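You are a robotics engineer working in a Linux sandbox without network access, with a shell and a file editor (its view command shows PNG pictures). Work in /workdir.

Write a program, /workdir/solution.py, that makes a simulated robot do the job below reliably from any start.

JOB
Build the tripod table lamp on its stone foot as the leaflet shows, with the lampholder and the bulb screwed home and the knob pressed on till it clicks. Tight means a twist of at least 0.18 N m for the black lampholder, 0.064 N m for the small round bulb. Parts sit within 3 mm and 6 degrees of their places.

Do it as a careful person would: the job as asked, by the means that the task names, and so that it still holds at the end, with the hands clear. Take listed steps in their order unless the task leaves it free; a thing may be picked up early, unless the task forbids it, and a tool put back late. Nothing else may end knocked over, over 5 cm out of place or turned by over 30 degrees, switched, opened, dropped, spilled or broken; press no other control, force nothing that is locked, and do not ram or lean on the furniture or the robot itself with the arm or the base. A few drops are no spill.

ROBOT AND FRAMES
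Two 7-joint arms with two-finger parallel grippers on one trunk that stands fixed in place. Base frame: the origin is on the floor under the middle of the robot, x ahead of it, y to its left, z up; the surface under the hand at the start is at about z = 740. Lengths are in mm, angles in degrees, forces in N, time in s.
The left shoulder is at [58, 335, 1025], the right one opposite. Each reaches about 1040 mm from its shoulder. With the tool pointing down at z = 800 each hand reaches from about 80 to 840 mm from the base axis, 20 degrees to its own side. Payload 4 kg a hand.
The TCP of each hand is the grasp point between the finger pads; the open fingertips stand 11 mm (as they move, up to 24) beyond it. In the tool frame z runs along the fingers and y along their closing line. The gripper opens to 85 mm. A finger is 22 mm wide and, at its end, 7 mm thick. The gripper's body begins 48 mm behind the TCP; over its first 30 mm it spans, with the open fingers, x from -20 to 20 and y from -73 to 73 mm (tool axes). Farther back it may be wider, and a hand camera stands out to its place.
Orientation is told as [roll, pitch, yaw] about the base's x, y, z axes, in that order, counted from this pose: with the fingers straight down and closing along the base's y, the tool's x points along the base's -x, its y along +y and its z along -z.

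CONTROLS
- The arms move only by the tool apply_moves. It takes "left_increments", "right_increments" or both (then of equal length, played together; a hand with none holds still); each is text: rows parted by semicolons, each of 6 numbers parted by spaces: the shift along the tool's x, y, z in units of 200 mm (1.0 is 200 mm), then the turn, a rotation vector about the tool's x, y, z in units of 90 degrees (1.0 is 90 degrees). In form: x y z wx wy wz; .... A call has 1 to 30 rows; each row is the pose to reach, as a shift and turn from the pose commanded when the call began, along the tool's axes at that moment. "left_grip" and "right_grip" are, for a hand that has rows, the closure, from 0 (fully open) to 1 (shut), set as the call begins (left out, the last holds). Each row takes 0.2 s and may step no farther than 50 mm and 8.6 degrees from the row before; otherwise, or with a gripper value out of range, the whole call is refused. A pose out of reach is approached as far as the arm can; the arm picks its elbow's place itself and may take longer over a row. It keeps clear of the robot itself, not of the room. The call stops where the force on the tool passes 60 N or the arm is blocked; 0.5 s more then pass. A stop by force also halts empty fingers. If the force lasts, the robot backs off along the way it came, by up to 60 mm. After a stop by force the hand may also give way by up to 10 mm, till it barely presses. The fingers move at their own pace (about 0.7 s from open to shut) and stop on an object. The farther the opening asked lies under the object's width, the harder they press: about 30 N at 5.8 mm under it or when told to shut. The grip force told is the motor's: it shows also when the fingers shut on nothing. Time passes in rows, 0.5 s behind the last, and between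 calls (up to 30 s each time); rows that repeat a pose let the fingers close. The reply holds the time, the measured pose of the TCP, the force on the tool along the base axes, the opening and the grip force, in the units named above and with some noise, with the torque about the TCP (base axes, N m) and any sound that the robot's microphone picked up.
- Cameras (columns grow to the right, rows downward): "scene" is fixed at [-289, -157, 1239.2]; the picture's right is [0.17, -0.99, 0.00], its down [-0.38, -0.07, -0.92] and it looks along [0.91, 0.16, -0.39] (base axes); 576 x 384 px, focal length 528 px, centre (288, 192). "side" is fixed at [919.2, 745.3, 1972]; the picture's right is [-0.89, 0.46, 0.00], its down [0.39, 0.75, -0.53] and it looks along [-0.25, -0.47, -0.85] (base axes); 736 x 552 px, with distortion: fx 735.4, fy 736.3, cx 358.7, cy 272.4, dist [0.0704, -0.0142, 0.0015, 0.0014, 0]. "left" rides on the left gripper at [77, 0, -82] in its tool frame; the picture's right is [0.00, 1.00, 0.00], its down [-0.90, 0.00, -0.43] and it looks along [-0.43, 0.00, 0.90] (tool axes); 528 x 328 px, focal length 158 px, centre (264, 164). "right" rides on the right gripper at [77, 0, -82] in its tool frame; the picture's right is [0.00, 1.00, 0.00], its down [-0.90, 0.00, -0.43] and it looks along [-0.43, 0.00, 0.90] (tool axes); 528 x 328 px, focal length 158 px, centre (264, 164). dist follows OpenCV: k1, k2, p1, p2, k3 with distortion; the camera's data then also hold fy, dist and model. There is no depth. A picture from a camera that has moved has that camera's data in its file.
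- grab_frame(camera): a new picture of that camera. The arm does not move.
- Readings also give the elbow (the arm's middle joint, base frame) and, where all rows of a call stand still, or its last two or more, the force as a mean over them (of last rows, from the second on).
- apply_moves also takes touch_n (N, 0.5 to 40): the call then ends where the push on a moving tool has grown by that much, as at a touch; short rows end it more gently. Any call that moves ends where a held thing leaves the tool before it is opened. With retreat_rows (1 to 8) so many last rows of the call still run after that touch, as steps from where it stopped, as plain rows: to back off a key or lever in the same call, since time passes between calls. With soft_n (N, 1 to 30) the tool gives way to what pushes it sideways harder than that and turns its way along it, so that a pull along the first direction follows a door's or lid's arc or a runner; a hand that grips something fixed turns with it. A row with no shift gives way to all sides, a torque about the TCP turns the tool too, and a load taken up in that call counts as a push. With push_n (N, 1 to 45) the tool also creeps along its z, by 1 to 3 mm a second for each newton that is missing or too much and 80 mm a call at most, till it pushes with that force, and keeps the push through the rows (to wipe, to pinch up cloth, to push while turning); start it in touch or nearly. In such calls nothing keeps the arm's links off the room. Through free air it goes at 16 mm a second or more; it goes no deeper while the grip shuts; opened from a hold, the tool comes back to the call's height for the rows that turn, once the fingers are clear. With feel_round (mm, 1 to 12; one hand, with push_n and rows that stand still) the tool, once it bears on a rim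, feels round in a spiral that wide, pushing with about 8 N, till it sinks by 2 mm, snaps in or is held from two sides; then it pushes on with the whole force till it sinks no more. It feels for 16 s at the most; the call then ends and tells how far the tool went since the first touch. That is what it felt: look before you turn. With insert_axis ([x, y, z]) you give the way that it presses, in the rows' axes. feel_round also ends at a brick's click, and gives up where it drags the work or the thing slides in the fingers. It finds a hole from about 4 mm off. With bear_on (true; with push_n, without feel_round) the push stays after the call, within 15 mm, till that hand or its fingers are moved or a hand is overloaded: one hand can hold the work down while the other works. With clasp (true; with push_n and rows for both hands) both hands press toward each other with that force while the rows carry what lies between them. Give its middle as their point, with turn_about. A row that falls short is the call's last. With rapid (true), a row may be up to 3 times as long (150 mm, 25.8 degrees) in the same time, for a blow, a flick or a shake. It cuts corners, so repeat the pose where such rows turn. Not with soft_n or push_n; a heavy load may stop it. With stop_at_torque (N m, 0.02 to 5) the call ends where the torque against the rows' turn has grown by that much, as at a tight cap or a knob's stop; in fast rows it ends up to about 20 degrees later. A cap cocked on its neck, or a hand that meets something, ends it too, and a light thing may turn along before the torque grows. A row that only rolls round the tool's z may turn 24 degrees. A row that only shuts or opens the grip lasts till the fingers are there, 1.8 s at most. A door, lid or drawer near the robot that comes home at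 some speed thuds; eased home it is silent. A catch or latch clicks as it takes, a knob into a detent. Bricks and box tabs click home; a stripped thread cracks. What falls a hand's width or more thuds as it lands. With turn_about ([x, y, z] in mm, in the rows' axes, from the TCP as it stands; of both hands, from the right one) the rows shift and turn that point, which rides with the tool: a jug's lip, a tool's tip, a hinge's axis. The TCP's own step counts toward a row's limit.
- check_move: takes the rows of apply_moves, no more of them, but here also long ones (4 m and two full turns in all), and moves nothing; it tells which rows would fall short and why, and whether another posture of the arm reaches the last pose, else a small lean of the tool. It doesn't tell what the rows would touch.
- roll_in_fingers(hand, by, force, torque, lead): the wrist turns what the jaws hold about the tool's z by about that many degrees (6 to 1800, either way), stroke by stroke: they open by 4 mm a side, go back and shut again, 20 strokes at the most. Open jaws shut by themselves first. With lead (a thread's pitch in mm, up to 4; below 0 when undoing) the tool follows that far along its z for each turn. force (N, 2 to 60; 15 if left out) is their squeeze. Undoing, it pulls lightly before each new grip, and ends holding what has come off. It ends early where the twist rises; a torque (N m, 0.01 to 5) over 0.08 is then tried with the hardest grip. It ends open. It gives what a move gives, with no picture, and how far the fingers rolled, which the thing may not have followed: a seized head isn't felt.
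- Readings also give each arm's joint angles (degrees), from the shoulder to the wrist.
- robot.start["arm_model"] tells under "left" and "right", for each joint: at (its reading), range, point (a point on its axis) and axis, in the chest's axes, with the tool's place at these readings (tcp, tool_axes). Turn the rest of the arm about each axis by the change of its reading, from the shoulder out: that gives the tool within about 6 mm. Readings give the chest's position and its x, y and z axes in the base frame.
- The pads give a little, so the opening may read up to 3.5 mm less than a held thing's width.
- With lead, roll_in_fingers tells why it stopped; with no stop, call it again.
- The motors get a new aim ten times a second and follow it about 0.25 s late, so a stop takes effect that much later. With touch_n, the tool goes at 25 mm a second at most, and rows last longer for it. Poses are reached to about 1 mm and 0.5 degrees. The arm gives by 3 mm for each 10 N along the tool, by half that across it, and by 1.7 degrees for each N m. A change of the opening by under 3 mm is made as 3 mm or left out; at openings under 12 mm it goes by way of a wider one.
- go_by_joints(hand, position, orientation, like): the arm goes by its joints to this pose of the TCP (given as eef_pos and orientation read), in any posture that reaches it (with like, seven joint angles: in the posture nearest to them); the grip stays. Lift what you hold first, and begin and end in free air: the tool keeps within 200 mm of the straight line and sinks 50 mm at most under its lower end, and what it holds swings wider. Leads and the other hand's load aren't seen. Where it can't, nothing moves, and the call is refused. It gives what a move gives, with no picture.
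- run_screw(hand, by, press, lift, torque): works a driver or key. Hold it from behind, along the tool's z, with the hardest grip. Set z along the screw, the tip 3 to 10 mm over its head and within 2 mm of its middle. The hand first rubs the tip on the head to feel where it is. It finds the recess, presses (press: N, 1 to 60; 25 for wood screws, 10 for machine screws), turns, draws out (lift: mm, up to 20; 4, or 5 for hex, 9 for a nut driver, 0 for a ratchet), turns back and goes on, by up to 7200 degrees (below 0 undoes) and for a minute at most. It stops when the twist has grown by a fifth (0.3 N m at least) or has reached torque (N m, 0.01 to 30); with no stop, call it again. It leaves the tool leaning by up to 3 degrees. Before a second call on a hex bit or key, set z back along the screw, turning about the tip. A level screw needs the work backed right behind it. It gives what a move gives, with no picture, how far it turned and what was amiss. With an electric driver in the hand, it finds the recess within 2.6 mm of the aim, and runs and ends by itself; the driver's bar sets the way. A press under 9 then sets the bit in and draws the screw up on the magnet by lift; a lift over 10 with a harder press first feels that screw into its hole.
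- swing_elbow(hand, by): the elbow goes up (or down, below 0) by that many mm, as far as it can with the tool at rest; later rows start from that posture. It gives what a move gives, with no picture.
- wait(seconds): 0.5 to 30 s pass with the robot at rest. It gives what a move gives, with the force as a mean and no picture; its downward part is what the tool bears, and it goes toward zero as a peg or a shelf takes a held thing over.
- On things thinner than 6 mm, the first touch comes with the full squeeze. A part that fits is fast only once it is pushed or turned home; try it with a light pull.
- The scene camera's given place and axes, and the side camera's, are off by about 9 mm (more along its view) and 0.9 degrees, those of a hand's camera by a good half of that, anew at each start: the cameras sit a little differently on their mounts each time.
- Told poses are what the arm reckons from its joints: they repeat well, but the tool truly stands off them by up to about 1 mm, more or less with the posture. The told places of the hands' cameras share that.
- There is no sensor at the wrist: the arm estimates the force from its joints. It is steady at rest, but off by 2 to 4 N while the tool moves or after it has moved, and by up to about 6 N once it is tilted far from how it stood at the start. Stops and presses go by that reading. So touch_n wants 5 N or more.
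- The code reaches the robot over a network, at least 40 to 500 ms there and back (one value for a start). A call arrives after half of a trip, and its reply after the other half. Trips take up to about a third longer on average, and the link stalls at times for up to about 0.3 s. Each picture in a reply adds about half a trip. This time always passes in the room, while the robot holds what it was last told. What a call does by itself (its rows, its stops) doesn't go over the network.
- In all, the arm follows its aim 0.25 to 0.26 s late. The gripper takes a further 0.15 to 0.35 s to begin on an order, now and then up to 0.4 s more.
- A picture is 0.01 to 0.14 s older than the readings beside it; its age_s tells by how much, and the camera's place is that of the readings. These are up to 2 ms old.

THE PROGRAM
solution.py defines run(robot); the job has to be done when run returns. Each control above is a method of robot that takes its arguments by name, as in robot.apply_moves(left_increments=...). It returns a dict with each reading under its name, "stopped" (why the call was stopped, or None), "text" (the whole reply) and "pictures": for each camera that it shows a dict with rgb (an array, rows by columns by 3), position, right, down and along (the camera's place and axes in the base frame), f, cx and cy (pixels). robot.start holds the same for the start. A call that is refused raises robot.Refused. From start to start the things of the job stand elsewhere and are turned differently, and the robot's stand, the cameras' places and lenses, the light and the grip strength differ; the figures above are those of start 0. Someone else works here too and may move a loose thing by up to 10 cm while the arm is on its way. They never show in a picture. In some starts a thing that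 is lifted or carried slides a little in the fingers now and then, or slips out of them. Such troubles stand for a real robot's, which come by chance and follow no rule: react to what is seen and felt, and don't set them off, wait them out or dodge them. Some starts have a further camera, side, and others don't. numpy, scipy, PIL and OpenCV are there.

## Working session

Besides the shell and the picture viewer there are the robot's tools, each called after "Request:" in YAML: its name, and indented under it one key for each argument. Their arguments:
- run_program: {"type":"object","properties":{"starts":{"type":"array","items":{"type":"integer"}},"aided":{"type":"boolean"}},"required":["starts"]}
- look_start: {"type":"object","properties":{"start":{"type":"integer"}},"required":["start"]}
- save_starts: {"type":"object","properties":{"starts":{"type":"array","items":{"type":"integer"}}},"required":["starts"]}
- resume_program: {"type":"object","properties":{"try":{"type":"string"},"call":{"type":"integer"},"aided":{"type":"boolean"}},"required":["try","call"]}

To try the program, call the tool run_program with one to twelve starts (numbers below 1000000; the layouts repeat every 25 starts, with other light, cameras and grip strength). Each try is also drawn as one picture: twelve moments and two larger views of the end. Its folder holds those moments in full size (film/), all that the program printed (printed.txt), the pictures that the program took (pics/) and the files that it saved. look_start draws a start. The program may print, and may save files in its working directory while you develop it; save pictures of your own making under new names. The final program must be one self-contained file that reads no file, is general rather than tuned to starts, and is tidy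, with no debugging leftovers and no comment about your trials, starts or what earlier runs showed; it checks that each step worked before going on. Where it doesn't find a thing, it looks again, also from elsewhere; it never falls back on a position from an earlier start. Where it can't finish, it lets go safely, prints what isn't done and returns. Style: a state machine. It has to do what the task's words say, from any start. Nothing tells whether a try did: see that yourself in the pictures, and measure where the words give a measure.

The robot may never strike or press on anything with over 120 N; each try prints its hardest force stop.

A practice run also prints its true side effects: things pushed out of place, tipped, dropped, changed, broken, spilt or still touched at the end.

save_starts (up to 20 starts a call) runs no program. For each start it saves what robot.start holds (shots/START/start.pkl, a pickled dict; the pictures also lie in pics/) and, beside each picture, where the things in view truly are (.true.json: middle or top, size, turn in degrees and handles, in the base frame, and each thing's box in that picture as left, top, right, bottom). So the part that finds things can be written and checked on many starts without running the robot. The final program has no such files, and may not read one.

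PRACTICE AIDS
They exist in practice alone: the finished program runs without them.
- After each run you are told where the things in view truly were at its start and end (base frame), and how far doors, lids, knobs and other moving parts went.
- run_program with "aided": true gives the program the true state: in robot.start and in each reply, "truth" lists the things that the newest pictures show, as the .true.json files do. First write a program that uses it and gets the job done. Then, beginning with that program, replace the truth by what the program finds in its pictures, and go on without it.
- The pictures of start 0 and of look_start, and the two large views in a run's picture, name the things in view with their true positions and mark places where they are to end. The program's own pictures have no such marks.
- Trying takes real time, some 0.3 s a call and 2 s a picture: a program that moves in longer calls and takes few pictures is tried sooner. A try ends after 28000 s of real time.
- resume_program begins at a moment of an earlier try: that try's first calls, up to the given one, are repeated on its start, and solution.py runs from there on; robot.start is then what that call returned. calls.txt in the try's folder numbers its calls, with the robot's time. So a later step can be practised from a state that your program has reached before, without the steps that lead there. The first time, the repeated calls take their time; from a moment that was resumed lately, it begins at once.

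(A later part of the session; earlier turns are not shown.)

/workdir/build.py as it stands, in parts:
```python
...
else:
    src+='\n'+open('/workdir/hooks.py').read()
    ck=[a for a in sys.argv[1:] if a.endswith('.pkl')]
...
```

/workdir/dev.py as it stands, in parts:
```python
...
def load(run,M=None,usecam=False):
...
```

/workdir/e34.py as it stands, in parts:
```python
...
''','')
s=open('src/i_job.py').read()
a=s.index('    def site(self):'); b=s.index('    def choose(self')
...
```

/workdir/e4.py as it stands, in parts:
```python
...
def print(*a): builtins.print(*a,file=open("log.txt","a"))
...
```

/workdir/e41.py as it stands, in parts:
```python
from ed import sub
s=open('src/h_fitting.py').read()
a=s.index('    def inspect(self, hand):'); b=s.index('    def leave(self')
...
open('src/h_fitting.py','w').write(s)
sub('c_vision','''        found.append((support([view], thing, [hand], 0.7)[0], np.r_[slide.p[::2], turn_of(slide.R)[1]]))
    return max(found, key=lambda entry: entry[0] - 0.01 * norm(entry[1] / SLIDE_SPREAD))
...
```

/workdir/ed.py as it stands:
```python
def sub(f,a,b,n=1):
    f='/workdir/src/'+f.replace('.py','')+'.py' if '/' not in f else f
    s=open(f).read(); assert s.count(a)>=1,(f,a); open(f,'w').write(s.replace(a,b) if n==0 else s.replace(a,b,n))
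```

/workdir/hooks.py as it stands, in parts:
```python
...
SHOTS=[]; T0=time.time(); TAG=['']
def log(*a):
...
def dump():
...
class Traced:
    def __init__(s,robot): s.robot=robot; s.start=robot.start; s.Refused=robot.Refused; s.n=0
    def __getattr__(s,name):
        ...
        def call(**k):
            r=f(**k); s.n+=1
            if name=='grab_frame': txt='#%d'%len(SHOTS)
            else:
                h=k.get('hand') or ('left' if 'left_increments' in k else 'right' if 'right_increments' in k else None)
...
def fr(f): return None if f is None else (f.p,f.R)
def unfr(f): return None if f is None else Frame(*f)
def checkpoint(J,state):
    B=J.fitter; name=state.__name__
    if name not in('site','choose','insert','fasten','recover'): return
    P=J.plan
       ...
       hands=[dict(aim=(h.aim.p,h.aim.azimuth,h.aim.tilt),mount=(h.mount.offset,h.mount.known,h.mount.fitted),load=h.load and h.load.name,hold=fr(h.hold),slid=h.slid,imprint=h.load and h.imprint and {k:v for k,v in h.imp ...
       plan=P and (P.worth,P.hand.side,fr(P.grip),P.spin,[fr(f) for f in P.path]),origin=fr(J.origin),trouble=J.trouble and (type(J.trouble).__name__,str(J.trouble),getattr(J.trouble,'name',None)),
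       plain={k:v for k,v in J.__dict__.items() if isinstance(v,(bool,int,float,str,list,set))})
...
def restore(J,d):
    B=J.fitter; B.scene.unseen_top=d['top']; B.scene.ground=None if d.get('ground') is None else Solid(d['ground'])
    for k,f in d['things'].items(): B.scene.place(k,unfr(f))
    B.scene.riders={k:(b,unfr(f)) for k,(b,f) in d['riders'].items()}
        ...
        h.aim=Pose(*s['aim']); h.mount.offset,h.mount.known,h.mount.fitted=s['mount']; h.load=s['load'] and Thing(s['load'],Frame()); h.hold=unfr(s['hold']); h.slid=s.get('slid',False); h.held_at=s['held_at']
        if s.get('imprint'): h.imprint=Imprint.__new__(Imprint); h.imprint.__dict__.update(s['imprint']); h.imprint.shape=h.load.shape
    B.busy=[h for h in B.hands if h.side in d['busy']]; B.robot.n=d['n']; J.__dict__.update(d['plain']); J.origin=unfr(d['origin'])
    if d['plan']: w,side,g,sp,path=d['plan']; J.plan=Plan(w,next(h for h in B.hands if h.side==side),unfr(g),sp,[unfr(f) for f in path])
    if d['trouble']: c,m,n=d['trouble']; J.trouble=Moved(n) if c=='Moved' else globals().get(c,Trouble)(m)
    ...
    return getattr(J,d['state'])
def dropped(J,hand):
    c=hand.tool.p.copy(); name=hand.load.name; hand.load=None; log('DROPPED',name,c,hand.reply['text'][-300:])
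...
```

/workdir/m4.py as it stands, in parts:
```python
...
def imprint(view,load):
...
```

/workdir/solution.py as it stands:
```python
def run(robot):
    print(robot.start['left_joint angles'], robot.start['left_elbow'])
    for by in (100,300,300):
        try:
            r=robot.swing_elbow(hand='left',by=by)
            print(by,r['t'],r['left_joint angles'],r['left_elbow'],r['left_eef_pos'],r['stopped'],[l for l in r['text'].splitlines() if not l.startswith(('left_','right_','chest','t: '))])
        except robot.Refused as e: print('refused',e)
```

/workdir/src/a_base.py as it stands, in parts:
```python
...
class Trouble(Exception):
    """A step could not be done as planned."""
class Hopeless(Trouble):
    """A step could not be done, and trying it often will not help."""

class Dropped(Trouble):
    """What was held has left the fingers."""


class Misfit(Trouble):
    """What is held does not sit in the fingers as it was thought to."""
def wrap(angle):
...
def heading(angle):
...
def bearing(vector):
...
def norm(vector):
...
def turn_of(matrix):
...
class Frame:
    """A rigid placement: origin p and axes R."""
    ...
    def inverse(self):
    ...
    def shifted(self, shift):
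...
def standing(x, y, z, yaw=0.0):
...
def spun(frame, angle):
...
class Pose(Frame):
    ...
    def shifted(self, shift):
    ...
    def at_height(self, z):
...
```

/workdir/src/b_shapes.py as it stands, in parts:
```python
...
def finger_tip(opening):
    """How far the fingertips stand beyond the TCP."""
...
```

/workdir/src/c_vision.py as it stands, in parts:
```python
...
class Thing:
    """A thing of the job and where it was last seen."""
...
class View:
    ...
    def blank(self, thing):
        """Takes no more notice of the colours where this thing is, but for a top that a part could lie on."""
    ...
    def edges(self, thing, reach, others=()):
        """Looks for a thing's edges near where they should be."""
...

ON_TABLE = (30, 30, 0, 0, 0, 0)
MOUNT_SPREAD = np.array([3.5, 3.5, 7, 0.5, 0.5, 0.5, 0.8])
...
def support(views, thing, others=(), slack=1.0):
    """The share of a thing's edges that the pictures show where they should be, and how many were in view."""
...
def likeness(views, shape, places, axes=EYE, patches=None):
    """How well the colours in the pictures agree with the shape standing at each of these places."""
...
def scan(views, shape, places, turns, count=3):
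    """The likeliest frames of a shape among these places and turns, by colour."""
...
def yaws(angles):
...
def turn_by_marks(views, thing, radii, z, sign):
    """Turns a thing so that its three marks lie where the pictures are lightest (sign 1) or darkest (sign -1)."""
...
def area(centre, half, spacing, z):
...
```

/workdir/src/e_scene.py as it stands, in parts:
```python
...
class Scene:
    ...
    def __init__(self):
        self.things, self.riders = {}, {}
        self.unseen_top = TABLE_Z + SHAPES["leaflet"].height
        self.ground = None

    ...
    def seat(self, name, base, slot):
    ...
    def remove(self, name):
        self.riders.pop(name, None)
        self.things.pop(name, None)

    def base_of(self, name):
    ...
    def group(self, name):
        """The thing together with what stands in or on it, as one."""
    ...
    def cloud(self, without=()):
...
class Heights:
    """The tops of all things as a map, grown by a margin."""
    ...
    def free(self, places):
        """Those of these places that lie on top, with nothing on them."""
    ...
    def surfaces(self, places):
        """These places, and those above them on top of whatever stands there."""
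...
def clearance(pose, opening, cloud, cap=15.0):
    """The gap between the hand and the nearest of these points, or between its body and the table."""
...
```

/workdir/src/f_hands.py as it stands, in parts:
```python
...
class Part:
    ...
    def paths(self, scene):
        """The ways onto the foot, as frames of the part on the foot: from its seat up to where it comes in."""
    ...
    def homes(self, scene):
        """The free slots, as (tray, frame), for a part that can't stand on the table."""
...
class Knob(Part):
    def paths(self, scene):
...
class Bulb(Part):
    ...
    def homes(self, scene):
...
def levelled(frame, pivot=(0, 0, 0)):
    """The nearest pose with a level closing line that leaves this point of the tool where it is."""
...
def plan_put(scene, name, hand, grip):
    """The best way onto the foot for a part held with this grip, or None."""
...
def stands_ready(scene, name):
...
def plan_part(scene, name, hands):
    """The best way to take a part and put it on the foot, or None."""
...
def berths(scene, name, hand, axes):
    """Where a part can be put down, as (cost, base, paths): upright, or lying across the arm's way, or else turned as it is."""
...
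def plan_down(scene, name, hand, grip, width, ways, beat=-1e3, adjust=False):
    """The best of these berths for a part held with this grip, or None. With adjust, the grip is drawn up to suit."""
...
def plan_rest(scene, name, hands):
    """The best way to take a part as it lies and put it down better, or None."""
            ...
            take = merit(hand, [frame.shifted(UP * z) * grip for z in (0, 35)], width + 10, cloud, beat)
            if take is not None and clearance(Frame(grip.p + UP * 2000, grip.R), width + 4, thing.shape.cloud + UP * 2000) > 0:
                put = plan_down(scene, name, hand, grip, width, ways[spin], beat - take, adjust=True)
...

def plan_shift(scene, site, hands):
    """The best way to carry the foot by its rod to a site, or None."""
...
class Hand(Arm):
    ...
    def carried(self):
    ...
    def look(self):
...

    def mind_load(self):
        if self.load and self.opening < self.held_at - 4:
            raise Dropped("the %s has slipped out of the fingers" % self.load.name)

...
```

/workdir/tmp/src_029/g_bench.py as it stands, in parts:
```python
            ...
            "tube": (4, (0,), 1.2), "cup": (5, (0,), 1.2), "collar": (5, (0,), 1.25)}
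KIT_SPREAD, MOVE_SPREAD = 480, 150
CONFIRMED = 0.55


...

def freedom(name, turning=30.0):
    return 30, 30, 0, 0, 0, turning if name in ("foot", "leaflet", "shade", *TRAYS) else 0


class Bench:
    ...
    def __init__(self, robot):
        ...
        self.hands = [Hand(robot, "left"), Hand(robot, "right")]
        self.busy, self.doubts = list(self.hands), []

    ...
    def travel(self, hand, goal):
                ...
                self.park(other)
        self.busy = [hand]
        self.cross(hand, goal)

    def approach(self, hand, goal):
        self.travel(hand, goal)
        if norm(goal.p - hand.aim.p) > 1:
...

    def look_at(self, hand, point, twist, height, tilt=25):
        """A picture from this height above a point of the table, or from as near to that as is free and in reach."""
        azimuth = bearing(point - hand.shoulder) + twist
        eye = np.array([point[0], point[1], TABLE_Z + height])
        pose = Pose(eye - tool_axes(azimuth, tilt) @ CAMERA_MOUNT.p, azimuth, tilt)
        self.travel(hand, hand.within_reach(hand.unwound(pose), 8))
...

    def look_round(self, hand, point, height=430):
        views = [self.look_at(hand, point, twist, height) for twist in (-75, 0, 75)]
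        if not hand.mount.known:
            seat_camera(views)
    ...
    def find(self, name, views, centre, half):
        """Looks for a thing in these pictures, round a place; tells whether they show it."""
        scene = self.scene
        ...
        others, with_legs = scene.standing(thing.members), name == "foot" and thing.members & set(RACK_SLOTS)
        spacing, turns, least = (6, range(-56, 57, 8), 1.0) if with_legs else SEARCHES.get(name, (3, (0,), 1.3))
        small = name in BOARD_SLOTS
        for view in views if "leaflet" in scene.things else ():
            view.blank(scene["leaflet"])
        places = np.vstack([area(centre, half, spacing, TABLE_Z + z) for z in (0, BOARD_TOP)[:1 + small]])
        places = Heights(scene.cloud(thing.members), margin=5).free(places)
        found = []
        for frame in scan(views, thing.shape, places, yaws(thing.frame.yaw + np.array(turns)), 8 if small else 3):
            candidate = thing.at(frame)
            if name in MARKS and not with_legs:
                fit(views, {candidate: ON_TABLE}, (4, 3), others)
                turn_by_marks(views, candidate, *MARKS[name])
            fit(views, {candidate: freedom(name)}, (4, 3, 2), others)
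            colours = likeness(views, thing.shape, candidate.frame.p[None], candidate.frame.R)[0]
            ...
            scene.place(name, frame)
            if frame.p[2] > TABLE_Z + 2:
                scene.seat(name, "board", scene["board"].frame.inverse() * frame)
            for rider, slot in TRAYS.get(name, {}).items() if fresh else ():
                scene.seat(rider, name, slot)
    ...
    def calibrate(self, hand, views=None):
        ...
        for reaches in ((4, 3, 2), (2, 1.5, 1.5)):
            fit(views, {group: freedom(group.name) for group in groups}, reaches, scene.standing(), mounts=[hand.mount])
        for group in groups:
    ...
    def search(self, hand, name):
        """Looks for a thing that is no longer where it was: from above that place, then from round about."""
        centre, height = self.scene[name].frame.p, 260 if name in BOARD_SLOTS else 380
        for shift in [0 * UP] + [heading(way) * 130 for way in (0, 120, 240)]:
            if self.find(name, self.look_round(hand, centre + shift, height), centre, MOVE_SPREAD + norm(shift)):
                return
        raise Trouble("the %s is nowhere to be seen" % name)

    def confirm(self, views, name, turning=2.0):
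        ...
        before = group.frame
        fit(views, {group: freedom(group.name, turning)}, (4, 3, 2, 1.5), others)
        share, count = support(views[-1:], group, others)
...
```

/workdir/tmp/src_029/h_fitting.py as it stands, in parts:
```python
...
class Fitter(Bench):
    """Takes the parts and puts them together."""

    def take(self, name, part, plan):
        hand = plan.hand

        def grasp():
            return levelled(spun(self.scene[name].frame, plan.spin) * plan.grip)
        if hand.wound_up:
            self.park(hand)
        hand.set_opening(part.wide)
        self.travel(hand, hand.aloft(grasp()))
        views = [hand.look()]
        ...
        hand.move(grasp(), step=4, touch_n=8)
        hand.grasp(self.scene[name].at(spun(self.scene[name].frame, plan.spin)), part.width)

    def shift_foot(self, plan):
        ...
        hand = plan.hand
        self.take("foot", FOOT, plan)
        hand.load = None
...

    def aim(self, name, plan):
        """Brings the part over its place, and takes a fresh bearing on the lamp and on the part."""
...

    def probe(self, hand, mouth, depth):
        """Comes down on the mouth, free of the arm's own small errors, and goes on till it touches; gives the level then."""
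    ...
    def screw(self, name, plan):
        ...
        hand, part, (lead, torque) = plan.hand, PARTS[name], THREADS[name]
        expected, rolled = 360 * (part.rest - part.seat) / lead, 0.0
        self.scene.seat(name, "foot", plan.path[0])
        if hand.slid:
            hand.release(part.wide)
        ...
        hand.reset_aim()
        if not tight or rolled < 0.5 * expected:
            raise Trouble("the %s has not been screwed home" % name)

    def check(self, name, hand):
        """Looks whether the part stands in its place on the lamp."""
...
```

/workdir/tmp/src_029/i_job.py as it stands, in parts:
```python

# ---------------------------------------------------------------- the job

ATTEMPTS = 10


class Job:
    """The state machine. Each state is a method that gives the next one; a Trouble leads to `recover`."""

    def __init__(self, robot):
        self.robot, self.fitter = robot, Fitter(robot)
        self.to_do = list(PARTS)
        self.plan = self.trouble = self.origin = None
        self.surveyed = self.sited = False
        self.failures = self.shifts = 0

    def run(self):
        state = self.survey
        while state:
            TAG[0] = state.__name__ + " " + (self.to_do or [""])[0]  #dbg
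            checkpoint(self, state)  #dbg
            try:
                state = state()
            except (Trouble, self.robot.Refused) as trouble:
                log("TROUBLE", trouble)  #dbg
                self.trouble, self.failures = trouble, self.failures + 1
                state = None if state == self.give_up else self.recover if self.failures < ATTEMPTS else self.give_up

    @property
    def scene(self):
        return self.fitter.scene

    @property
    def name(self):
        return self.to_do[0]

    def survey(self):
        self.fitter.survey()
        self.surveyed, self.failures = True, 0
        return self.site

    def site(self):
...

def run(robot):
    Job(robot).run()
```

```bash
cd /workdir; python3 - <<'E'
from ed import sub
sub('f_hands','''clearance(Frame(grip.p + UP * 2000, grip.R), width + 4, thing.shape.cloud + UP * 2000) > 0''','''clearance(frame * grip, width + 4, thing.cloud) > 0''')
sub('e_scene','''        self.things, self.riders = {}, {}
''','''        self.things, self.riders, self.last_seen = {}, {}, {}
''')
sub('e_scene','''        self.things.pop(name, None)
''','''        self.last_seen[name] = self.things.pop(name).frame
''')
# ---- bench
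sub('g_bench','''def freedom(name, turning=30.0):
    return 30, 30, 0, 0, 0, turning if name in ("foot", "leaflet", "shade", *TRAYS) else 0
''','''def seats(scene, name):
    """The free places where a part can stand in something, as (base, slot)."""
    part = PARTS[name]
    return part.homes(scene) + [("foot", path[0].shifted(UP * (part.rest - part.seat))) for path in part.paths(scene)]


def rating(views, thing, others):
    """How well the pictures show a thing where it is, by its colours and its edges."""
    share, count = support(views, thing, others)
    return 1.5 * likeness(views, thing.shape, thing.frame.p[None], thing.frame.R)[0] + share * count / (count + 8)


def sightings(scene, name, views, centre, half):
    """Where the pictures may show a part that could lie anyhow round this place: (rating, frame), the likeliest first."""
    part, kind, others, close = PARTS[name], name.split()[0], scene.standing(), half < 100
    places = Heights(scene.cloud(["leaflet"]), margin=5).surfaces(area(centre, half, 3 if close else 4.5, TABLE_Z))
    shape, inner = RESTS[kind][0]
    guesses = [(Thing(name, scene[base].frame * slot * inner.inverse(), shape), inner) for base, slot in seats(scene, name)]
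    for shape, inner in RESTS[kind][not part.stands:]:
        turns = yaws(range(0, 360, 10 if part is LEG else 30) if inner.lean else [0])
        guesses += [(Thing(name, frame, shape), inner) for frame in scan(views, shape, places, turns, 4)]
    found = []
    for thing, inner in guesses:
        fit(views, {thing: ON_TABLE}, (4, 3), others)
        if name in MARKS:
            turn_by_marks(views, thing, *MARKS[name])
        fit(views, {thing: ON_TABLE}, (2, 1.5), others)
        found.append((rating(views, thing, others), thing.frame * inner))
        if close:
            fit(views, {thing: (8, 8, 8, 15, 15, 15)}, (6, 4, 3, 2, 1.5), others, pivot=inner.out(WHOLE[kind].middle))
            found.append((rating(views, thing, others) - 0.1, thing.frame * inner))
    return sorted(found, key=lambda entry: -entry[0])


def right_way_round(views, thing, others, expected):
    """The thing's frame, or that with its ends swapped: whichever the pictures show, else the one nearer to this axis."""
    ends = [thing.frame, thing.frame * thing.shape.flip]
    if thing.kind in EITHER_WAY_UP:
        return min(ends, key=lambda frame: frame.lean)
    marks = []
    for end in map(thing.at, ends):
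        fit(views, {end: (0.7,) * 6}, (2, 1.5), others, pivot=thing.shape.middle)
        share, count = support(views, end, others, 0.7)
        marks.append((share - 0.5) * count + 3 * end.frame.R[:, 2] @ expected)
    log("ends", np.array(marks))  #dbg
    return ends[np.argmax(marks)]
''')
sub('c_vision','ON_TABLE = (30, 30, 0, 0, 0, 0)','ON_TABLE = (30, 30, 0, 0, 0, 30)')
sub('g_bench','''KIT_SPREAD, MOVE_SPREAD = 480, 150
CONFIRMED = 0.55
''','''KIT_SPREAD, MOVE_SPREAD, FALL_SPREAD = 480, 150, 250
CONFIRMED, GLIMPSED, RECOGNISED = 0.55, 1.3, 1.6
''')
sub('g_bench','''        self.busy = [hand]
        self.cross(hand, goal)
''','''        self.busy = [hand]
        if hand.wound_up and norm(goal.p - hand.aim.p) + abs(wrap(goal.azimuth - hand.aim.azimuth)) > 60:
            hand.straighten()
        self.cross(hand, goal)
''')
sub('g_bench','''    def look_at(self, hand, point, twist, height, tilt=25):
        """A picture from this height above a point of the table, or from as near to that as is free and in reach."""
        azimuth = bearing(point - hand.shoulder) + twist
        eye = np.array([point[0], point[1], TABLE_Z + height])
''','''    def look_at(self, hand, point, twist, height, tilt=25, beyond=0):
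        """A picture from this height over a point of the table and so far beyond it, or as near to that as is free and in reach."""
        azimuth = bearing(point - hand.shoulder) + twist
        eye = np.array([point[0], point[1], TABLE_Z + height]) + heading(azimuth) * beyond
''')
sub('g_bench','''    def look_round(self, hand, point, height=430):
        views = [self.look_at(hand, point, twist, height) for twist in (-75, 0, 75)]
''','''    def look_round(self, hand, point, height=430, beyond=0):
        views = [self.look_at(hand, point, twist, height, beyond=beyond) for twist in (-75, 0, 75)]
''')
sub('g_bench','''        """Looks for a thing in these pictures, round a place; tells whether they show it."""''','''        """Looks for a thing that stands on the table, in these pictures and round a place; tells whether they show it."""''')
sub('g_bench','''else SEARCHES.get(name, (3, (0,), 1.3))
        small = name in BOARD_SLOTS
''','''else SEARCHES[name]
''')
sub('g_bench','''        places = np.vstack([area(centre, half, spacing, TABLE_Z + z) for z in (0, BOARD_TOP)[:1 + small]])
        places = Heights(scene.cloud(thing.members), margin=5).free(places)
''','''        places = Heights(scene.cloud(thing.members), margin=5).free(area(centre, half, spacing, TABLE_Z))
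''')
sub('g_bench',''', 8 if small else 3):''','''):''')
sub('g_bench','''{candidate: freedom(name)}''','''{candidate: ON_TABLE}''')
sub('g_bench','''            if frame.p[2] > TABLE_Z + 2:
                scene.seat(name, "board", scene["board"].frame.inverse() * frame)
''','')
sub('g_bench','''{group: freedom(group.name) for group in groups}''','''dict.fromkeys(groups, ON_TABLE)''')
sub('g_bench','''{group: freedom(group.name, turning)}''','''{group: (*ON_TABLE[:5], turning)}''')
sub('g_bench','''        centre, height = self.scene[name].frame.p, 260 if name in BOARD_SLOTS else 380
        for shift in [0 * UP] + [heading(way) * 130 for way in (0, 120, 240)]:
            if self.find(name, self.look_round(hand, centre + shift, height), centre, MOVE_SPREAD + norm(shift)):
                return
        raise Trouble("the %s is nowhere to be seen" % name)
''','''        centre = self.scene[name].frame.p
        for shift in ROUND_ABOUT:
            if self.find(name, self.look_round(hand, centre + shift, 380), centre, MOVE_SPREAD + norm(shift)):
                return
        raise Trouble("the %s is nowhere to be seen" % name)

    def clear_view(self, hand):
        self.travel(hand, hand.aloft(hand.aim))
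        if not hand.load:
            hand.set_opening(FULL_OPENING)

    def examine(self, hand, name, frame):
        """Takes a close look at a part that seems to be at this frame; tells whether it is thereabouts, and notes how."""
        scene, shape, part = self.scene, WHOLE[name.split()[0]], PARTS[name]
        middle, expected = frame.out(shape.middle), scene.last_seen[name].R[:, 2]
        scene.place(name, frame, shape)
        self.clear_view(hand)
        views = [self.look_at(hand, middle, twist, middle[2] - TABLE_Z + 135, 0, 77) for twist in (-135, -45, 45, 135)]
        del scene.things[name]
        quality, frame = sightings(scene, name, views, middle, 45)[0]
        log("examine", name, quality, frame.out(shape.middle), "lean %.1f" % frame.lean, "axis", frame.R[:, 2])  #dbg
        witness(self, name, views, frame)  #dbg
        if quality < RECOGNISED:
            return False
        scene.place(name, right_way_round(views, Thing(name, frame, shape), scene.standing(), expected), shape)
        for base, slot in seats(scene, name):
            off = (scene[base].frame * slot).inverse() * scene[name].frame
            if norm(off.p[:2]) < 3 and part.seat - part.rest - 3.5 < off.p[2] < 3.5 and off.lean < 8:
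                scene.seat(name, base, slot.shifted(UP * np.clip(off.p[2], part.seat - part.rest, 0) * (base == "foot")))
                log("seated", name, base, off.p, off.lean)  #dbg
        return True

    def seek(self, hand, name):
        """Finds a part that is not in the scene: where it was last seen, or from above that place, or from round about."""
        scene, last = self.scene, self.scene.last_seen[name]
        if not hand.load and name not in self.fallen and self.examine(hand, name, last):
            return
        self.fallen.discard(name)
        self.clear_view(hand)
        for shift in ROUND_ABOUT + ROUND_ABOUT[:1]:
            views = self.look_round(hand, last.p + shift, 350, -50)
            for view, thing in itertools.product(views, scene.standing()[:None if len(self.sought) % 5 < 4 else 0]):
                view.blank(thing)
            self.sought.append(name)
            tried = []
            for quality, frame in sightings(scene, name, views, last.p + shift, FALL_SPREAD):
                middle = frame.out(WHOLE[name.split()[0]].middle)
                if quality > GLIMPSED and len(tried) < 3 and all(norm(middle - other) > 35 for other in tried):
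                    log("glimpse", name, quality, middle, frame.lean)  #dbg
                    tried.append(middle)
                    if hand.load and quality > RECOGNISED:
                        return scene.place(name, frame, WHOLE[name.split()[0]])
                    if not hand.load and self.examine(hand, name, frame):
                        return
        raise Hopeless("the %s is nowhere to be seen" % name)
''')
sub('g_bench','''        for shift in ROUND_ABOUT + ROUND_ABOUT[:1]:
            views = self.look_round(hand, last.p + shift, 350, -50)
            for view, thing in itertools.product(views, scene.standing()[:None if len(self.sought) % 5 < 4 else 0]):
                view.blank(thing)
            self.sought.append(name)
''','''        for shift, known in [(shift, scene.standing()) for shift in ROUND_ABOUT] + [(0 * UP, [scene["leaflet"]])]:
            views = self.look_round(hand, last.p + shift, 350, -50)
            for view, thing in itertools.product(views, known):
                view.blank(thing)
''')
sub('g_bench','''CONFIRMED, GLIMPSED''','''ROUND_ABOUT = [0 * UP] + [heading(way) * 140 for way in (0, 120, 240)]
CONFIRMED, GLIMPSED''')
sub('g_bench','''        self.busy, self.doubts = list(self.hands), []''','''        self.busy, self.doubts, self.fallen = list(self.hands), [], set()''')
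# ---- fitting
sub('h_fitting','''    def take(self, name, part, plan):
        hand = plan.hand

        def grasp():
            return levelled(spun(self.scene[name].frame, plan.spin) * plan.grip)
        if hand.wound_up:
            self.park(hand)
        hand.set_opening(part.wide)
''','''    def take(self, name, plan):
        hand = plan.hand

        def grasp():
            return levelled(spun(self.scene[name].frame, plan.spin) * plan.grip, UP * (finger_tip(plan.width) - 6))
        hand.set_opening(plan.wide)
''')
sub('h_fitting','''plan.spin)), part.width)''','''plan.spin)), plan.grip, plan.width)''')
sub('h_fitting','''self.take("foot", FOOT, plan)''','''self.take("foot", plan)''')
s=open('src/h_fitting.py').read()
a=s.index('    def aim(self'); b=s.index('    def probe(')
s=s[:a]+'''    def lay(self, name, plan):
        """Lowers the part till it touches the table, and lets go of it."""
        hand = plan.hand
        self.approach(hand, hand.pose_for(plan.path[0].shifted(UP * 25)))
        hand.lower(hand.pose_for(plan.path[0].shifted(-UP * 15)))
        self.scene.last_seen[name] = plan.path[0]
        self.let_go(hand, plan.wide)

    def aim(self, name, plan):
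        """Brings the part over its place, and takes a fresh bearing on that and on the part."""
        hand, base = plan.hand, plan.base

        def hover():
            return hand.pose_for(self.scene[base].frame * plan.path[-1])
        self.travel(hand, hand.aloft(hover().shifted(-heading(hover().azimuth) * (120 if plan.width > 50 else 60))))
        views = [hand.look()]
        self.confirm(views, base)
        self.mind_neighbours(views[0], base)
        for _ in range(3):
            self.approach(hand, hover())
            views.append(hand.look())
            if hand.track(views[-1], self.scene.standing()) < 1.2:
                break
        self.confirm(views, base)
        hand.move(*[hand.pose_for(self.scene[base].frame * frame) for frame in plan.path[:0:-1]], touch_n=10)

'''+s[b:]
a=s.index('    def check(self')
s=s[:a]+'''    def seen_in_place(self, name, hand):
        """Looks whether the part stands in its place on the lamp."""
        scene = self.scene
        self.travel(hand, hand.aloft(hand.aim))
        views = [hand.look()]
        self.confirm(views, "foot", 6 if name in THREADS else 2)
        thing = scene[name].at(scene[name].frame)
        fit(views, {thing: (1, 1, 3, 2, 2, 2)}, (3, 2, 1.5), scene.standing())
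        share, count = support(views, thing, scene.standing())
        off = scene[name].frame.inverse() * thing.frame
        log("check", name, off.p, turn_of(off.R), share, count)  #dbg
        return share > 0.65 and count >= 15 and norm(off.p) < 3
'''
open('src/h_fitting.py','w').write(s)
sub('h_fitting','''        expected, rolled = 360 * (part.rest - part.seat) / lead, 0.0
        self.scene.seat(name, "foot", plan.path[0])
''','''        expected, rolled = 360 * (part.rest - part.seat) / lead, 0.0
        self.scene.seat(name, "foot", plan.path[0])
''')
sub('h_fitting','''        if not tight or rolled < 0.5 * expected:''','''        self.rolled[name] += rolled
        if not tight or self.rolled[name] < 0.5 * expected:''')
sub('h_fitting','''    """Takes the parts and puts them together."""
''','''    """Takes the parts and puts them together."""

    def __init__(self, robot):
        super().__init__(robot)
        self.rolled = dict.fromkeys(THREADS, 0.0)
''')
open('src/i_job.py','w').write('''

# ---------------------------------------------------------------- the job

ATTEMPTS = 12
POOR = -32.0


class Job:
    """The state machine. Each state is a method that gives the next one; a Trouble leads to `recover`."""

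    def __init__(self, robot):
        self.robot, self.fitter = robot, Fitter(robot)
        self.to_do = list(PARTS)
        self.plan = self.trouble = None
        self.surveyed = self.sited = self.tidied = False
        self.failures = self.shifts = 0

    def run(self):
        state = self.survey
        while state:
            TAG[0] = state.__name__ + " " + (self.to_do or [""])[0]  #dbg
            checkpoint(self, state)  #dbg
            try:
                state = state()
            except (Trouble, self.robot.Refused) as trouble:
                log("TROUBLE", trouble)  #dbg
                self.trouble = trouble
                self.failures += ATTEMPTS // 3 if isinstance(trouble, Hopeless) else 1
                state = None if state == self.give_up else self.recover if self.failures < ATTEMPTS + 4 else self.give_up

    @property
    def scene(self):
        return self.fitter.scene

    @property
    def name(self):
        return self.to_do[0]

    @property
    def fastened(self):
        """Whether the part in turn is one that is screwed or pressed on."""
        return self.name in ("knob", *THREADS)

    def survey(self):
        self.fitter.survey()
        self.surveyed, self.failures = True, 0
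        return self.site

    def site(self):
        """Brings the foot to where all the remaining steps can be done, or else the next one, unless it stands there."""
        scene, hands, good_enough = self.scene, self.fitter.hands, -17 - 8 * self.shifts
        site = choose_site(scene, hands, self.to_do, good_enough)
        self.sited = site is scene["foot"].frame
        site = site or choose_site(scene, hands, self.to_do[:1], good_enough)
        if site is None or self.shifts > ATTEMPTS:
            raise Hopeless("there is no place to fit the %s" % self.name)
        if site is scene["foot"].frame:
            self.shifts = 0
            return self.choose
        self.plan = plan_shift(scene, site, hands)
        if self.fitter.ready(self.plan.hand):
            self.shifts += 1
            self.fitter.shift_foot(self.plan)
        return self.site

    def choose(self):
        """Plans the part's way onto the lamp; or, where it has come to lie badly, to a better place first."""
        scene, hands, ready = self.scene, self.fitter.hands, stands_ready(self.scene, self.name)
        if self.failures >= ATTEMPTS:
            return self.give_up
        plan = plan_part(scene, self.name, hands)
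        if not ready or self.failures and not self.tidied and self.name not in scene.riders and (not plan or plan.worth < POOR):
            plan = plan_rest(scene, self.name, hands) or plan
        if not plan and not ready:
            scene.remove(self.name)
            raise Hopeless("there is no getting hold of the %s" % self.name)
        if not plan:
            return self.site
        self.plan = plan
        log("=====", self.name, plan.hand.side, levelled(plan.grip).tilt, levelled(plan.grip).azimuth, plan.worth)  #dbg
        describe(self)  #dbg
        return self.take if self.fitter.ready(plan.hand) else self.choose

    def take(self):
        hand = self.plan.hand
        self.fitter.take(self.name, self.plan)
        if self.scene.base_of(self.name) == "foot":
            return self.fasten
        self.scene.remove(self.name)
        hand.rise(30, step=6)
        hand.track(hand.look())
        return self.carry

    def carry(self):
        if not self.plan.base:
            self.fitter.lay(self.name, self.plan)
            return self.take_stock
        self.fitter.aim(self.name, self.plan)
        return self.insert

    def insert(self):
        part, plan = PARTS[self.name], self.plan
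        mouth, rest = (part.mouth, part.rest) if plan.base == "foot" else (SHAPES[plan.base].height, plan.path[0].p[2])
        place = self.scene[plan.base].frame * plan.path[0]
        plan.hand.clicked = False
        self.fitter.insert(plan.hand, place.shifted(UP * (mouth - plan.path[0].p[2])), mouth - rest, min(8 + 5 * self.failures, 26))
        if plan.base == "foot":
            return self.fasten
        self.scene.last_seen[self.name] = place
        self.fitter.let_go(plan.hand, plan.wide)
        return self.take_stock

    def take_stock(self):
        """Looks how a part has come to rest that was put down to be taken afresh."""
        self.failures, self.tidied = self.failures + 1, True
        self.fitter.seek(self.plan.hand, self.name)
        return self.choose

    def fasten(self):
        if self.name in THREADS:
            self.fitter.screw(self.name, self.plan)
        else:
            self.fitter.leave(self.name, self.plan)
        if self.name == "knob":
            self.fitter.press_knob(self.plan.hand)
        return self.check

    def check(self):
        if not self.fitter.seen_in_place(self.name, self.plan.hand) and not self.fastened:
            self.scene.remove(self.name)
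            self.fitter.seek(self.plan.hand, self.name)
            if self.scene.base_of(self.name) != "foot":
                raise Trouble("the %s has not stayed in its place" % self.name)
        self.to_do.pop(0)
        self.failures, self.tidied = 0, False
        return self.finish if not self.to_do else self.choose if self.sited else self.site

    def recover(self):
        """Gets the hand clear, and notes what has fallen or been moved."""
        scene, hand = self.scene, self.hand
        hand.rest(1.0)
        if hand.load and hand.emptied:
            scene.last_seen[self.name], hand.load, self.tidied = hand.carried, None, False
            self.fitter.fallen.add(self.name)
        if self.plan and hand is self.plan.hand and not hand.load:
            hand.set_opening(max(hand.opening, self.plan.wide))
        if "fell short" in str(self.trouble) or "blocked" in str(self.trouble):
            hand.reset_aim()
            hand.straighten()
        else:
            hand.rise(30)
        if not hand.load and self.failures >= ATTEMPTS:
            return self.give_up
        return self.look_again if self.surveyed else self.survey

    def look_again(self):
        """Finds what is not where it was, and takes the work up where it stands."""
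        scene, hand = self.scene, self.hand
        moved = getattr(self.trouble, "name", None)
        if moved in PARTS:
            scene.remove(moved)
        elif moved:
            self.fitter.search(hand, moved)
            self.sited &= moved != "foot"
        for name in self.to_do[bool(hand.load):]:
            if name not in scene.things and self.failures < ATTEMPTS:
                self.fitter.seek(hand, name)
        if hand.load:
            return self.replan
        if scene.base_of(self.name) == "foot" and not self.fastened:
            return self.check
        return self.choose if self.sited or not stands_ready(scene, self.name) else self.site

    def replan(self):
        """Finds a new way for the part in the fingers: onto the lamp or, if that keeps failing, down to be taken afresh."""
        scene, name, hand = self.scene, self.name, self.hand
        if isinstance(self.trouble, Misfit) and hand.load.kind == "leg":
            self.fitter.inspect(hand)
        grip, stubborn = hand.hold.inverse(), self.failures >= ATTEMPTS or isinstance(self.trouble, Misfit) and self.failures % 3 == 0
        plan = self.plan.base == "foot" and not stubborn and plan_put(scene, name, hand, grip)
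        plan = plan or plan_down(scene, name, hand, grip, self.plan.width, berths(scene, name, hand, hand.carried.R))
        if not plan:
            raise Hopeless("there is no way to put the %s down" % name)
        self.plan = plan
        describe(self)  #dbg
        return self.carry

    def finish(self):
        for hand in self.fitter.busy:
            self.fitter.cross(hand, hand.parked())
        print("The lamp is built.")

    def give_up(self):
        print("Not done: %s (%s)." % (", ".join(self.to_do), self.trouble))
        hand = self.hand
        if hand.load:
            hand.lower(hand.aim.at_height(TABLE_Z), step=4)
            self.fitter.let_go(hand, self.plan.wide)
        for hand in self.fitter.busy:
            self.fitter.cross(hand, hand.parked())


def run(robot):
    Job(robot).run()
''')
sub('i_job','''    @property
    def fastened''','''    @property
    def hand(self):
        """The hand that holds something, or else the one that was at work."""
        return max(self.fitter.busy + self.fitter.hands, key=lambda hand: bool(hand.load))

    @property
    def fastened''')
sub('f_hands','''    def mind_load(self):
        if self.load and self.opening < self.held_at - 4:''','''    @property
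    def emptied(self):
        return self.opening < self.held_at - 4

    def mind_load(self):
        if self.load and self.emptied:''')
sub('f_hands','''            raise Dropped("the %s has slipped''','''            raise Trouble("the %s has slipped''')
sub('a_base','''class Dropped(Trouble):
    """What was held has left the fingers."""


''','')
# hooks
s=open('hooks.py').read()
s=s.replace("plan=P and (P.worth,P.hand.side,fr(P.grip),P.spin,[fr(f) for f in P.path]),origin=fr(J.origin),","plan=P and (P.worth,P.hand.side,fr(P.grip),P.width,P.wide,P.spin,P.base,[fr(f) for f in P.path]),whole=[k for k,t in B.scene.things.items() if t.shape is WHOLE.get(t.kind)],last_seen={k:fr(f) for k,f in B.scene.last_seen.items()},fallen=B.fallen,")
s=s.replace("; J.origin=unfr(d['origin'])","; B.fallen=d.get('fallen',set()); B.scene.last_seen={k:unfr(f) for k,f in d.get('last_seen',{}).items()}")
s=s.replace("B.scene.place(k,unfr(f))","B.scene.place(k,unfr(f),WHOLE[k.split()[0]] if k in d.get('whole',()) else None)")
s=s.replace("""    if d['plan']: w,side,g,sp,path=d['plan']; J.plan=Plan(w,next(h for h in B.hands if h.side==side),unfr(g),sp,[unfr(f) for f in path])""",
"""    if d['plan'] and len(d['plan'])==5: w,side,g,sp,path=d['plan']; p=PARTS[J.name]; d['plan']=(w,side,g,p.width,p.wide,sp,'foot',path)
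    if d['plan']: w,side,g,wd,wi,sp,base,path=d['plan']; J.plan=Plan(w,next(h for h in B.hands if h.side==side),unfr(g),wd,wi,sp,base,[unfr(f) for f in path])""")
s=s.replace("h.imprint.shape=h.load.shape","h.imprint.shape=WHOLE[h.load.kind]")
s=s.replace("if name not in('site','choose','insert','fasten','recover'): return","if name not in('site','choose','insert','fasten','recover','take_stock'): return")
a=s.index('def dropped('); b=s.index('def run(robot)')
s=s[:a]+'''LOOKS=[]
NAMES={'knob':'knob','collar':'collar','bead':'bead','sleeve':'neck sleeve','cup':'cup','holder':'lampholder','cover':'cover','bulb':'bulb','tube':'tube','shade':'lampshade','leg':'lamp leg'}
def witness(B,name,views,frame):
    kind=name.split()[0]; m=frame.out(WHOLE[kind].middle); sc=B.scene
    T=[t for t in getattr(B.robot,'truth',None) or [] if NAMES[kind] in t['name']]
    t=min(T,key=lambda t:norm(t['centre']-m),default=None)
    if t: log('   true',np.array(t['centre']),'tilt',t['tilt'],'yaw',t['yaw'],'err',m-t['centre'])
    LOOKS.append(dict(name=name,shots=(len(SHOTS)-len(views),len(SHOTS)),true=t,frame=fr(frame),things={k:fr(x.frame) for k,x in sc.things.items()},riders={k:(b,fr(x)) for k,(b,x) in sc.riders.items()},last=fr(sc.last_seen[name])))
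    pickle.dump(LOOKS,open('looks.pkl','wb'))
def describe(J):
    P=J.plan
    if P.base!='foot':
        pick=levelled(spun(J.scene[J.name].frame,P.spin)*P.grip).tilt if J.name in J.scene.things else None
        log('retrieve',J.name,'to',P.base,P.path[0].p,'lean %.0f'%P.path[0].lean,'pick',pick,'put',levelled(P.path[0]*P.grip).tilt,'width',P.width,'worth',P.worth)
'''+s[b:]
s=s.replace("""            if name=='grab_frame': txt='#%d'%len(SHOTS)""","""            if name=='grab_frame':
                txt='#%d'%len(SHOTS); T=r.get('truth'); s.truth=T.get('things',T) if isinstance(T,dict) else T""")
s=s.replace("s.Refused=robot.Refused; s.n=0","s.Refused=robot.Refused; s.n=0; s.truth=None")
open('hooks.py','w').write(s)
E
python3 build.py && python3 -m pyflakes solution.py 2>/dev/null | head
```

```text
2500 lines
```

```bash
cd /workdir; ls; wc -l src/*; cat build.py; cat hooks.py 2>/dev/null | head -200
```

```text
build.py
col.py
dev.py
dry.py
dry2.py
dry3.py
e1.py
e2.py
e3.py
e30.py
e31.py
e32.py
e33.py
e34.py
e4.py
e40.py
e41.py
ed.py
f1.py
f2.py
f3.py
fit0.py
g1.py
g2.py
g3.py
g4.py
g5.py
g6.py
g7.py
g8.py
h1.py
h2.py
h3.py
h4.py
h5.py
h6.py
hooks.py
k1.py
k2.py
k3.py
k4.py
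l1.py
l2.py
l3.py
lg.sh
lib0.py
m1.py
m2.py
m3.py
m4.py
m5.py
m6.py
m7.py
m8.py
m9.py
mock.py
mont.py
n1.py
n2.py
n3.py
n4.py
n5.py
p1.py
p2.py
pics
q0.py
q1.py
q2.py
q3.py
q4.py
runs
shots
show.py
sm.py
solution.py
src
start0
tmp
tr.sh
truth.py
x1.py
x2.py
x3.py
x4.py
x5.py
x6.py
x7.py
x8.py
x9.py
   122 src/a_base.py
   393 src/b_shapes.py
   402 src/c_vision.py
   175 src/d_arm.py
   158 src/e_scene.py
   444 src/f_hands.py
   311 src/g_bench.py
   200 src/h_fitting.py
   210 src/i_job.py
  2415 total
import glob,sys,re,base64,pickle
final='final' in sys.argv
extra=[a for a in sys.argv[1:] if a.endswith('.py')]
src=''.join(open(f).read() for f in sorted(glob.glob('/workdir/src/*.py')))
if final:
    src=''.join(l for l in src.splitlines(True) if not l.rstrip().endswith('#dbg'))
else:
    src+='\n'+open('/workdir/hooks.py').read()
    ck=[a for a in sys.argv[1:] if a.endswith('.pkl')]
    src+='\nCK=%s\n'%('pickle.loads(%r)'%open(ck[0],'rb').read() if ck else None)
    if ck: print('resume at call',pickle.load(open(ck[0],'rb'))['n'])
    for e in extra: src+='\n'+open(e).read()
compile(src,'s','exec')
open('/workdir/solution.py','w').write(src)
print(len(src.splitlines()),'lines')
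import pickle,time,builtins,os,sys,traceback
np.set_printoptions(precision=2,suppress=True,linewidth=170)
SHOTS=[]; T0=time.time(); TAG=['']
def log(*a):
    builtins.print('[%d|%d]'%(time.time()-T0,len(SHOTS)),*[('%.2f'%x if isinstance(x,float) else x) for x in a],file=open('log.txt','a'))
def keep(hand,picture):
    SHOTS.append(dict(tag=TAG[0],cam=hand.side,pic=picture,last={k:v for k,v in hand.reply.items() if k not in('pictures','text','truth')},mount=hand.mount.offset.copy(),load=hand.load and (hand.load.name,hand.hold.p,hand.hold.R),known=hand.mount.known))
def dump():
    pickle.dump(SHOTS,open('shots.pkl','wb'))
def note(hand,what=''):
    r=hand.reply; snd=[l for l in r['text'].splitlines() if 'sound' in l.lower() or 'heard' in l.lower()]
    log(what,hand.side,'p',hand.tool.p,'d',hand.tool.p-hand.aim.p,'F',hand.force,'op',hand.opening,'g',hand.read('gripper_force'),'stop',r['stopped'],snd,'J',np.round(hand.read('joint angles')).astype(int),'ease %.0f tw %.0f'%(hand.ease(hand.aim),hand.twist(hand.aim)))
class Traced:
    def __init__(s,robot): s.robot=robot; s.start=robot.start; s.Refused=robot.Refused; s.n=0; s.truth=None
    def __getattr__(s,name):
        f=getattr(s.robot,name)
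        def call(**k):
            r=f(**k); s.n+=1
            if name=='grab_frame':
                txt='#%d'%len(SHOTS); T=r.get('truth'); s.truth=T.get('things',T) if isinstance(T,dict) else T
            else:
                h=k.get('hand') or ('left' if 'left_increments' in k else 'right' if 'right_increments' in k else None)
                a={x:(('%d rows -> '%(y.count(';')+1))+str(np.array([float(q) for q in y.split(';')[-1].split()])*[200,200,200,90,90,90]) if x.endswith('increments') else y) for x,y in k.items()}
                extra=[l for l in r['text'].splitlines() if not l.startswith(('left_','right_','chest','t: ','left joints allow','right joints allow'))]
                txt='%s'%a
                if h and h+'_eef_pos' in r: txt+='\n      => t%s p%s o%s F%s T%s op%s J%s'%(r['t'],r[h+'_eef_pos'],r[h+'_orientation'],r[h+'_wrist_force'],r[h+'_torque'],r[h+'_opening'],np.round(r[h+'_joint angles']).astype(int))
                if extra: txt+='\n      !! '+' | '.join(extra)
            builtins.print(s.n,name,txt,file=open('trace.txt','a'))
            return r
        return call

def start_no():
    try: return int(os.getcwd().split('start')[-1])
    except Exception: return 0

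def fr(f): return None if f is None else (f.p,f.R)
def unfr(f): return None if f is None else Frame(*f)
def checkpoint(J,state):
    B=J.fitter; name=state.__name__
    if name not in('site','choose','insert','fasten','recover','take_stock'): return
    P=J.plan
    d=dict(n=B.robot.n,state=name,things={k:fr(t.frame) for k,t in B.scene.things.items()},riders={k:(b,fr(f)) for k,(b,f) in B.scene.riders.items()},top=B.scene.unseen_top,ground=B.scene.ground and B.scene.ground.corners,
       hands=[dict(aim=(h.aim.p,h.aim.azimuth,h.aim.tilt),mount=(h.mount.offset,h.mount.known,h.mount.fitted),load=h.load and h.load.name,hold=fr(h.hold),slid=h.slid,imprint=h.load and h.imprint and {k:v for k,v in h.imprint.__dict__.items() if k!='shape'},held_at=h.held_at) for h in B.hands],busy=[h.side for h in B.busy],
       plan=P and (P.worth,P.hand.side,fr(P.grip),P.width,P.wide,P.spin,P.base,[fr(f) for f in P.path]),whole=[k for k,t in B.scene.things.items() if t.shape is WHOLE.get(t.kind)],last_seen={k:fr(f) for k,f in B.scene.last_seen.items()},fallen=B.fallen,trouble=J.trouble and (type(J.trouble).__name__,str(J.trouble),getattr(J.trouble,'name',None)),
       plain={k:v for k,v in J.__dict__.items() if isinstance(v,(bool,int,float,str,list,set))})
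    fn='ck_%03d_%s_%s.pkl'%(B.robot.n,name,(J.to_do or [''])[0].replace(' ',''))
    pickle.dump(d,open(fn,'wb'))
    if name in('choose','recover'): dump()
def restore(J,d):
    B=J.fitter; B.scene.unseen_top=d['top']; B.scene.ground=None if d.get('ground') is None else Solid(d['ground'])
    for k,f in d['things'].items(): B.scene.place(k,unfr(f),WHOLE[k.split()[0]] if k in d.get('whole',()) else None)
    B.scene.riders={k:(b,unfr(f)) for k,(b,f) in d['riders'].items()}
    for h,s in zip(B.hands,d['hands']):
        h.aim=Pose(*s['aim']); h.mount.offset,h.mount.known,h.mount.fitted=s['mount']; h.load=s['load'] and Thing(s['load'],Frame()); h.hold=unfr(s['hold']); h.slid=s.get('slid',False); h.held_at=s['held_at']
        if s.get('imprint'): h.imprint=Imprint.__new__(Imprint); h.imprint.__dict__.update(s['imprint']); h.imprint.shape=WHOLE[h.load.kind]
    B.busy=[h for h in B.hands if h.side in d['busy']]; B.robot.n=d['n']; J.__dict__.update(d['plain']); B.fallen=d.get('fallen',set()); B.scene.last_seen={k:unfr(f) for k,f in d.get('last_seen',{}).items()}
    if d['plan'] and len(d['plan'])==5: w,side,g,sp,path=d['plan']; p=PARTS[J.name]; d['plan']=(w,side,g,p.width,p.wide,sp,'foot',path)
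    if d['plan']: w,side,g,wd,wi,sp,base,path=d['plan']; J.plan=Plan(w,next(h for h in B.hands if h.side==side),unfr(g),wd,wi,sp,base,[unfr(f) for f in path])
    if d['trouble']: c,m,n=d['trouble']; J.trouble=Moved(n) if c=='Moved' else globals().get(c,Trouble)(m)
    for h in B.hands: h.rest()
    return getattr(J,d['state'])
LOOKS=[]
NAMES={'knob':'knob','collar':'collar','bead':'bead','sleeve':'neck sleeve','cup':'cup','holder':'lampholder','cover':'cover','bulb':'bulb','tube':'tube','shade':'lampshade','leg':'lamp leg'}
def witness(B,name,views,frame):
    kind=name.split()[0]; m=frame.out(WHOLE[kind].middle); sc=B.scene
    T=[t for t in getattr(B.robot,'truth',None) or [] if NAMES[kind] in t['name']]
    t=min(T,key=lambda t:norm(t['centre']-m),default=None)
    if t: log('   true',np.array(t['centre']),'tilt',t['tilt'],'yaw',t['yaw'],'err',m-t['centre'])
    LOOKS.append(dict(name=name,shots=(len(SHOTS)-len(views),len(SHOTS)),true=t,frame=fr(frame),things={k:fr(x.frame) for k,x in sc.things.items()},riders={k:(b,fr(x)) for k,(b,x) in sc.riders.items()},last=fr(sc.last_seen[name])))
    pickle.dump(LOOKS,open('looks.pkl','wb'))
def describe(J):
    P=J.plan
    if P.base!='foot':
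        pick=levelled(spun(J.scene[J.name].frame,P.spin)*P.grip).tilt if J.name in J.scene.things else None
        log('retrieve',J.name,'to',P.base,P.path[0].p,'lean %.0f'%P.path[0].lean,'pick',pick,'put',levelled(P.path[0]*P.grip).tilt,'width',P.width,'worth',P.worth)
def run(robot):
    J=Job(Traced(robot))
    if CK:
        first=restore(J,CK); J.survey=first
    try: J.run()
    except Exception: log(traceback.format_exc())
    log('END',J.to_do); dump()
```

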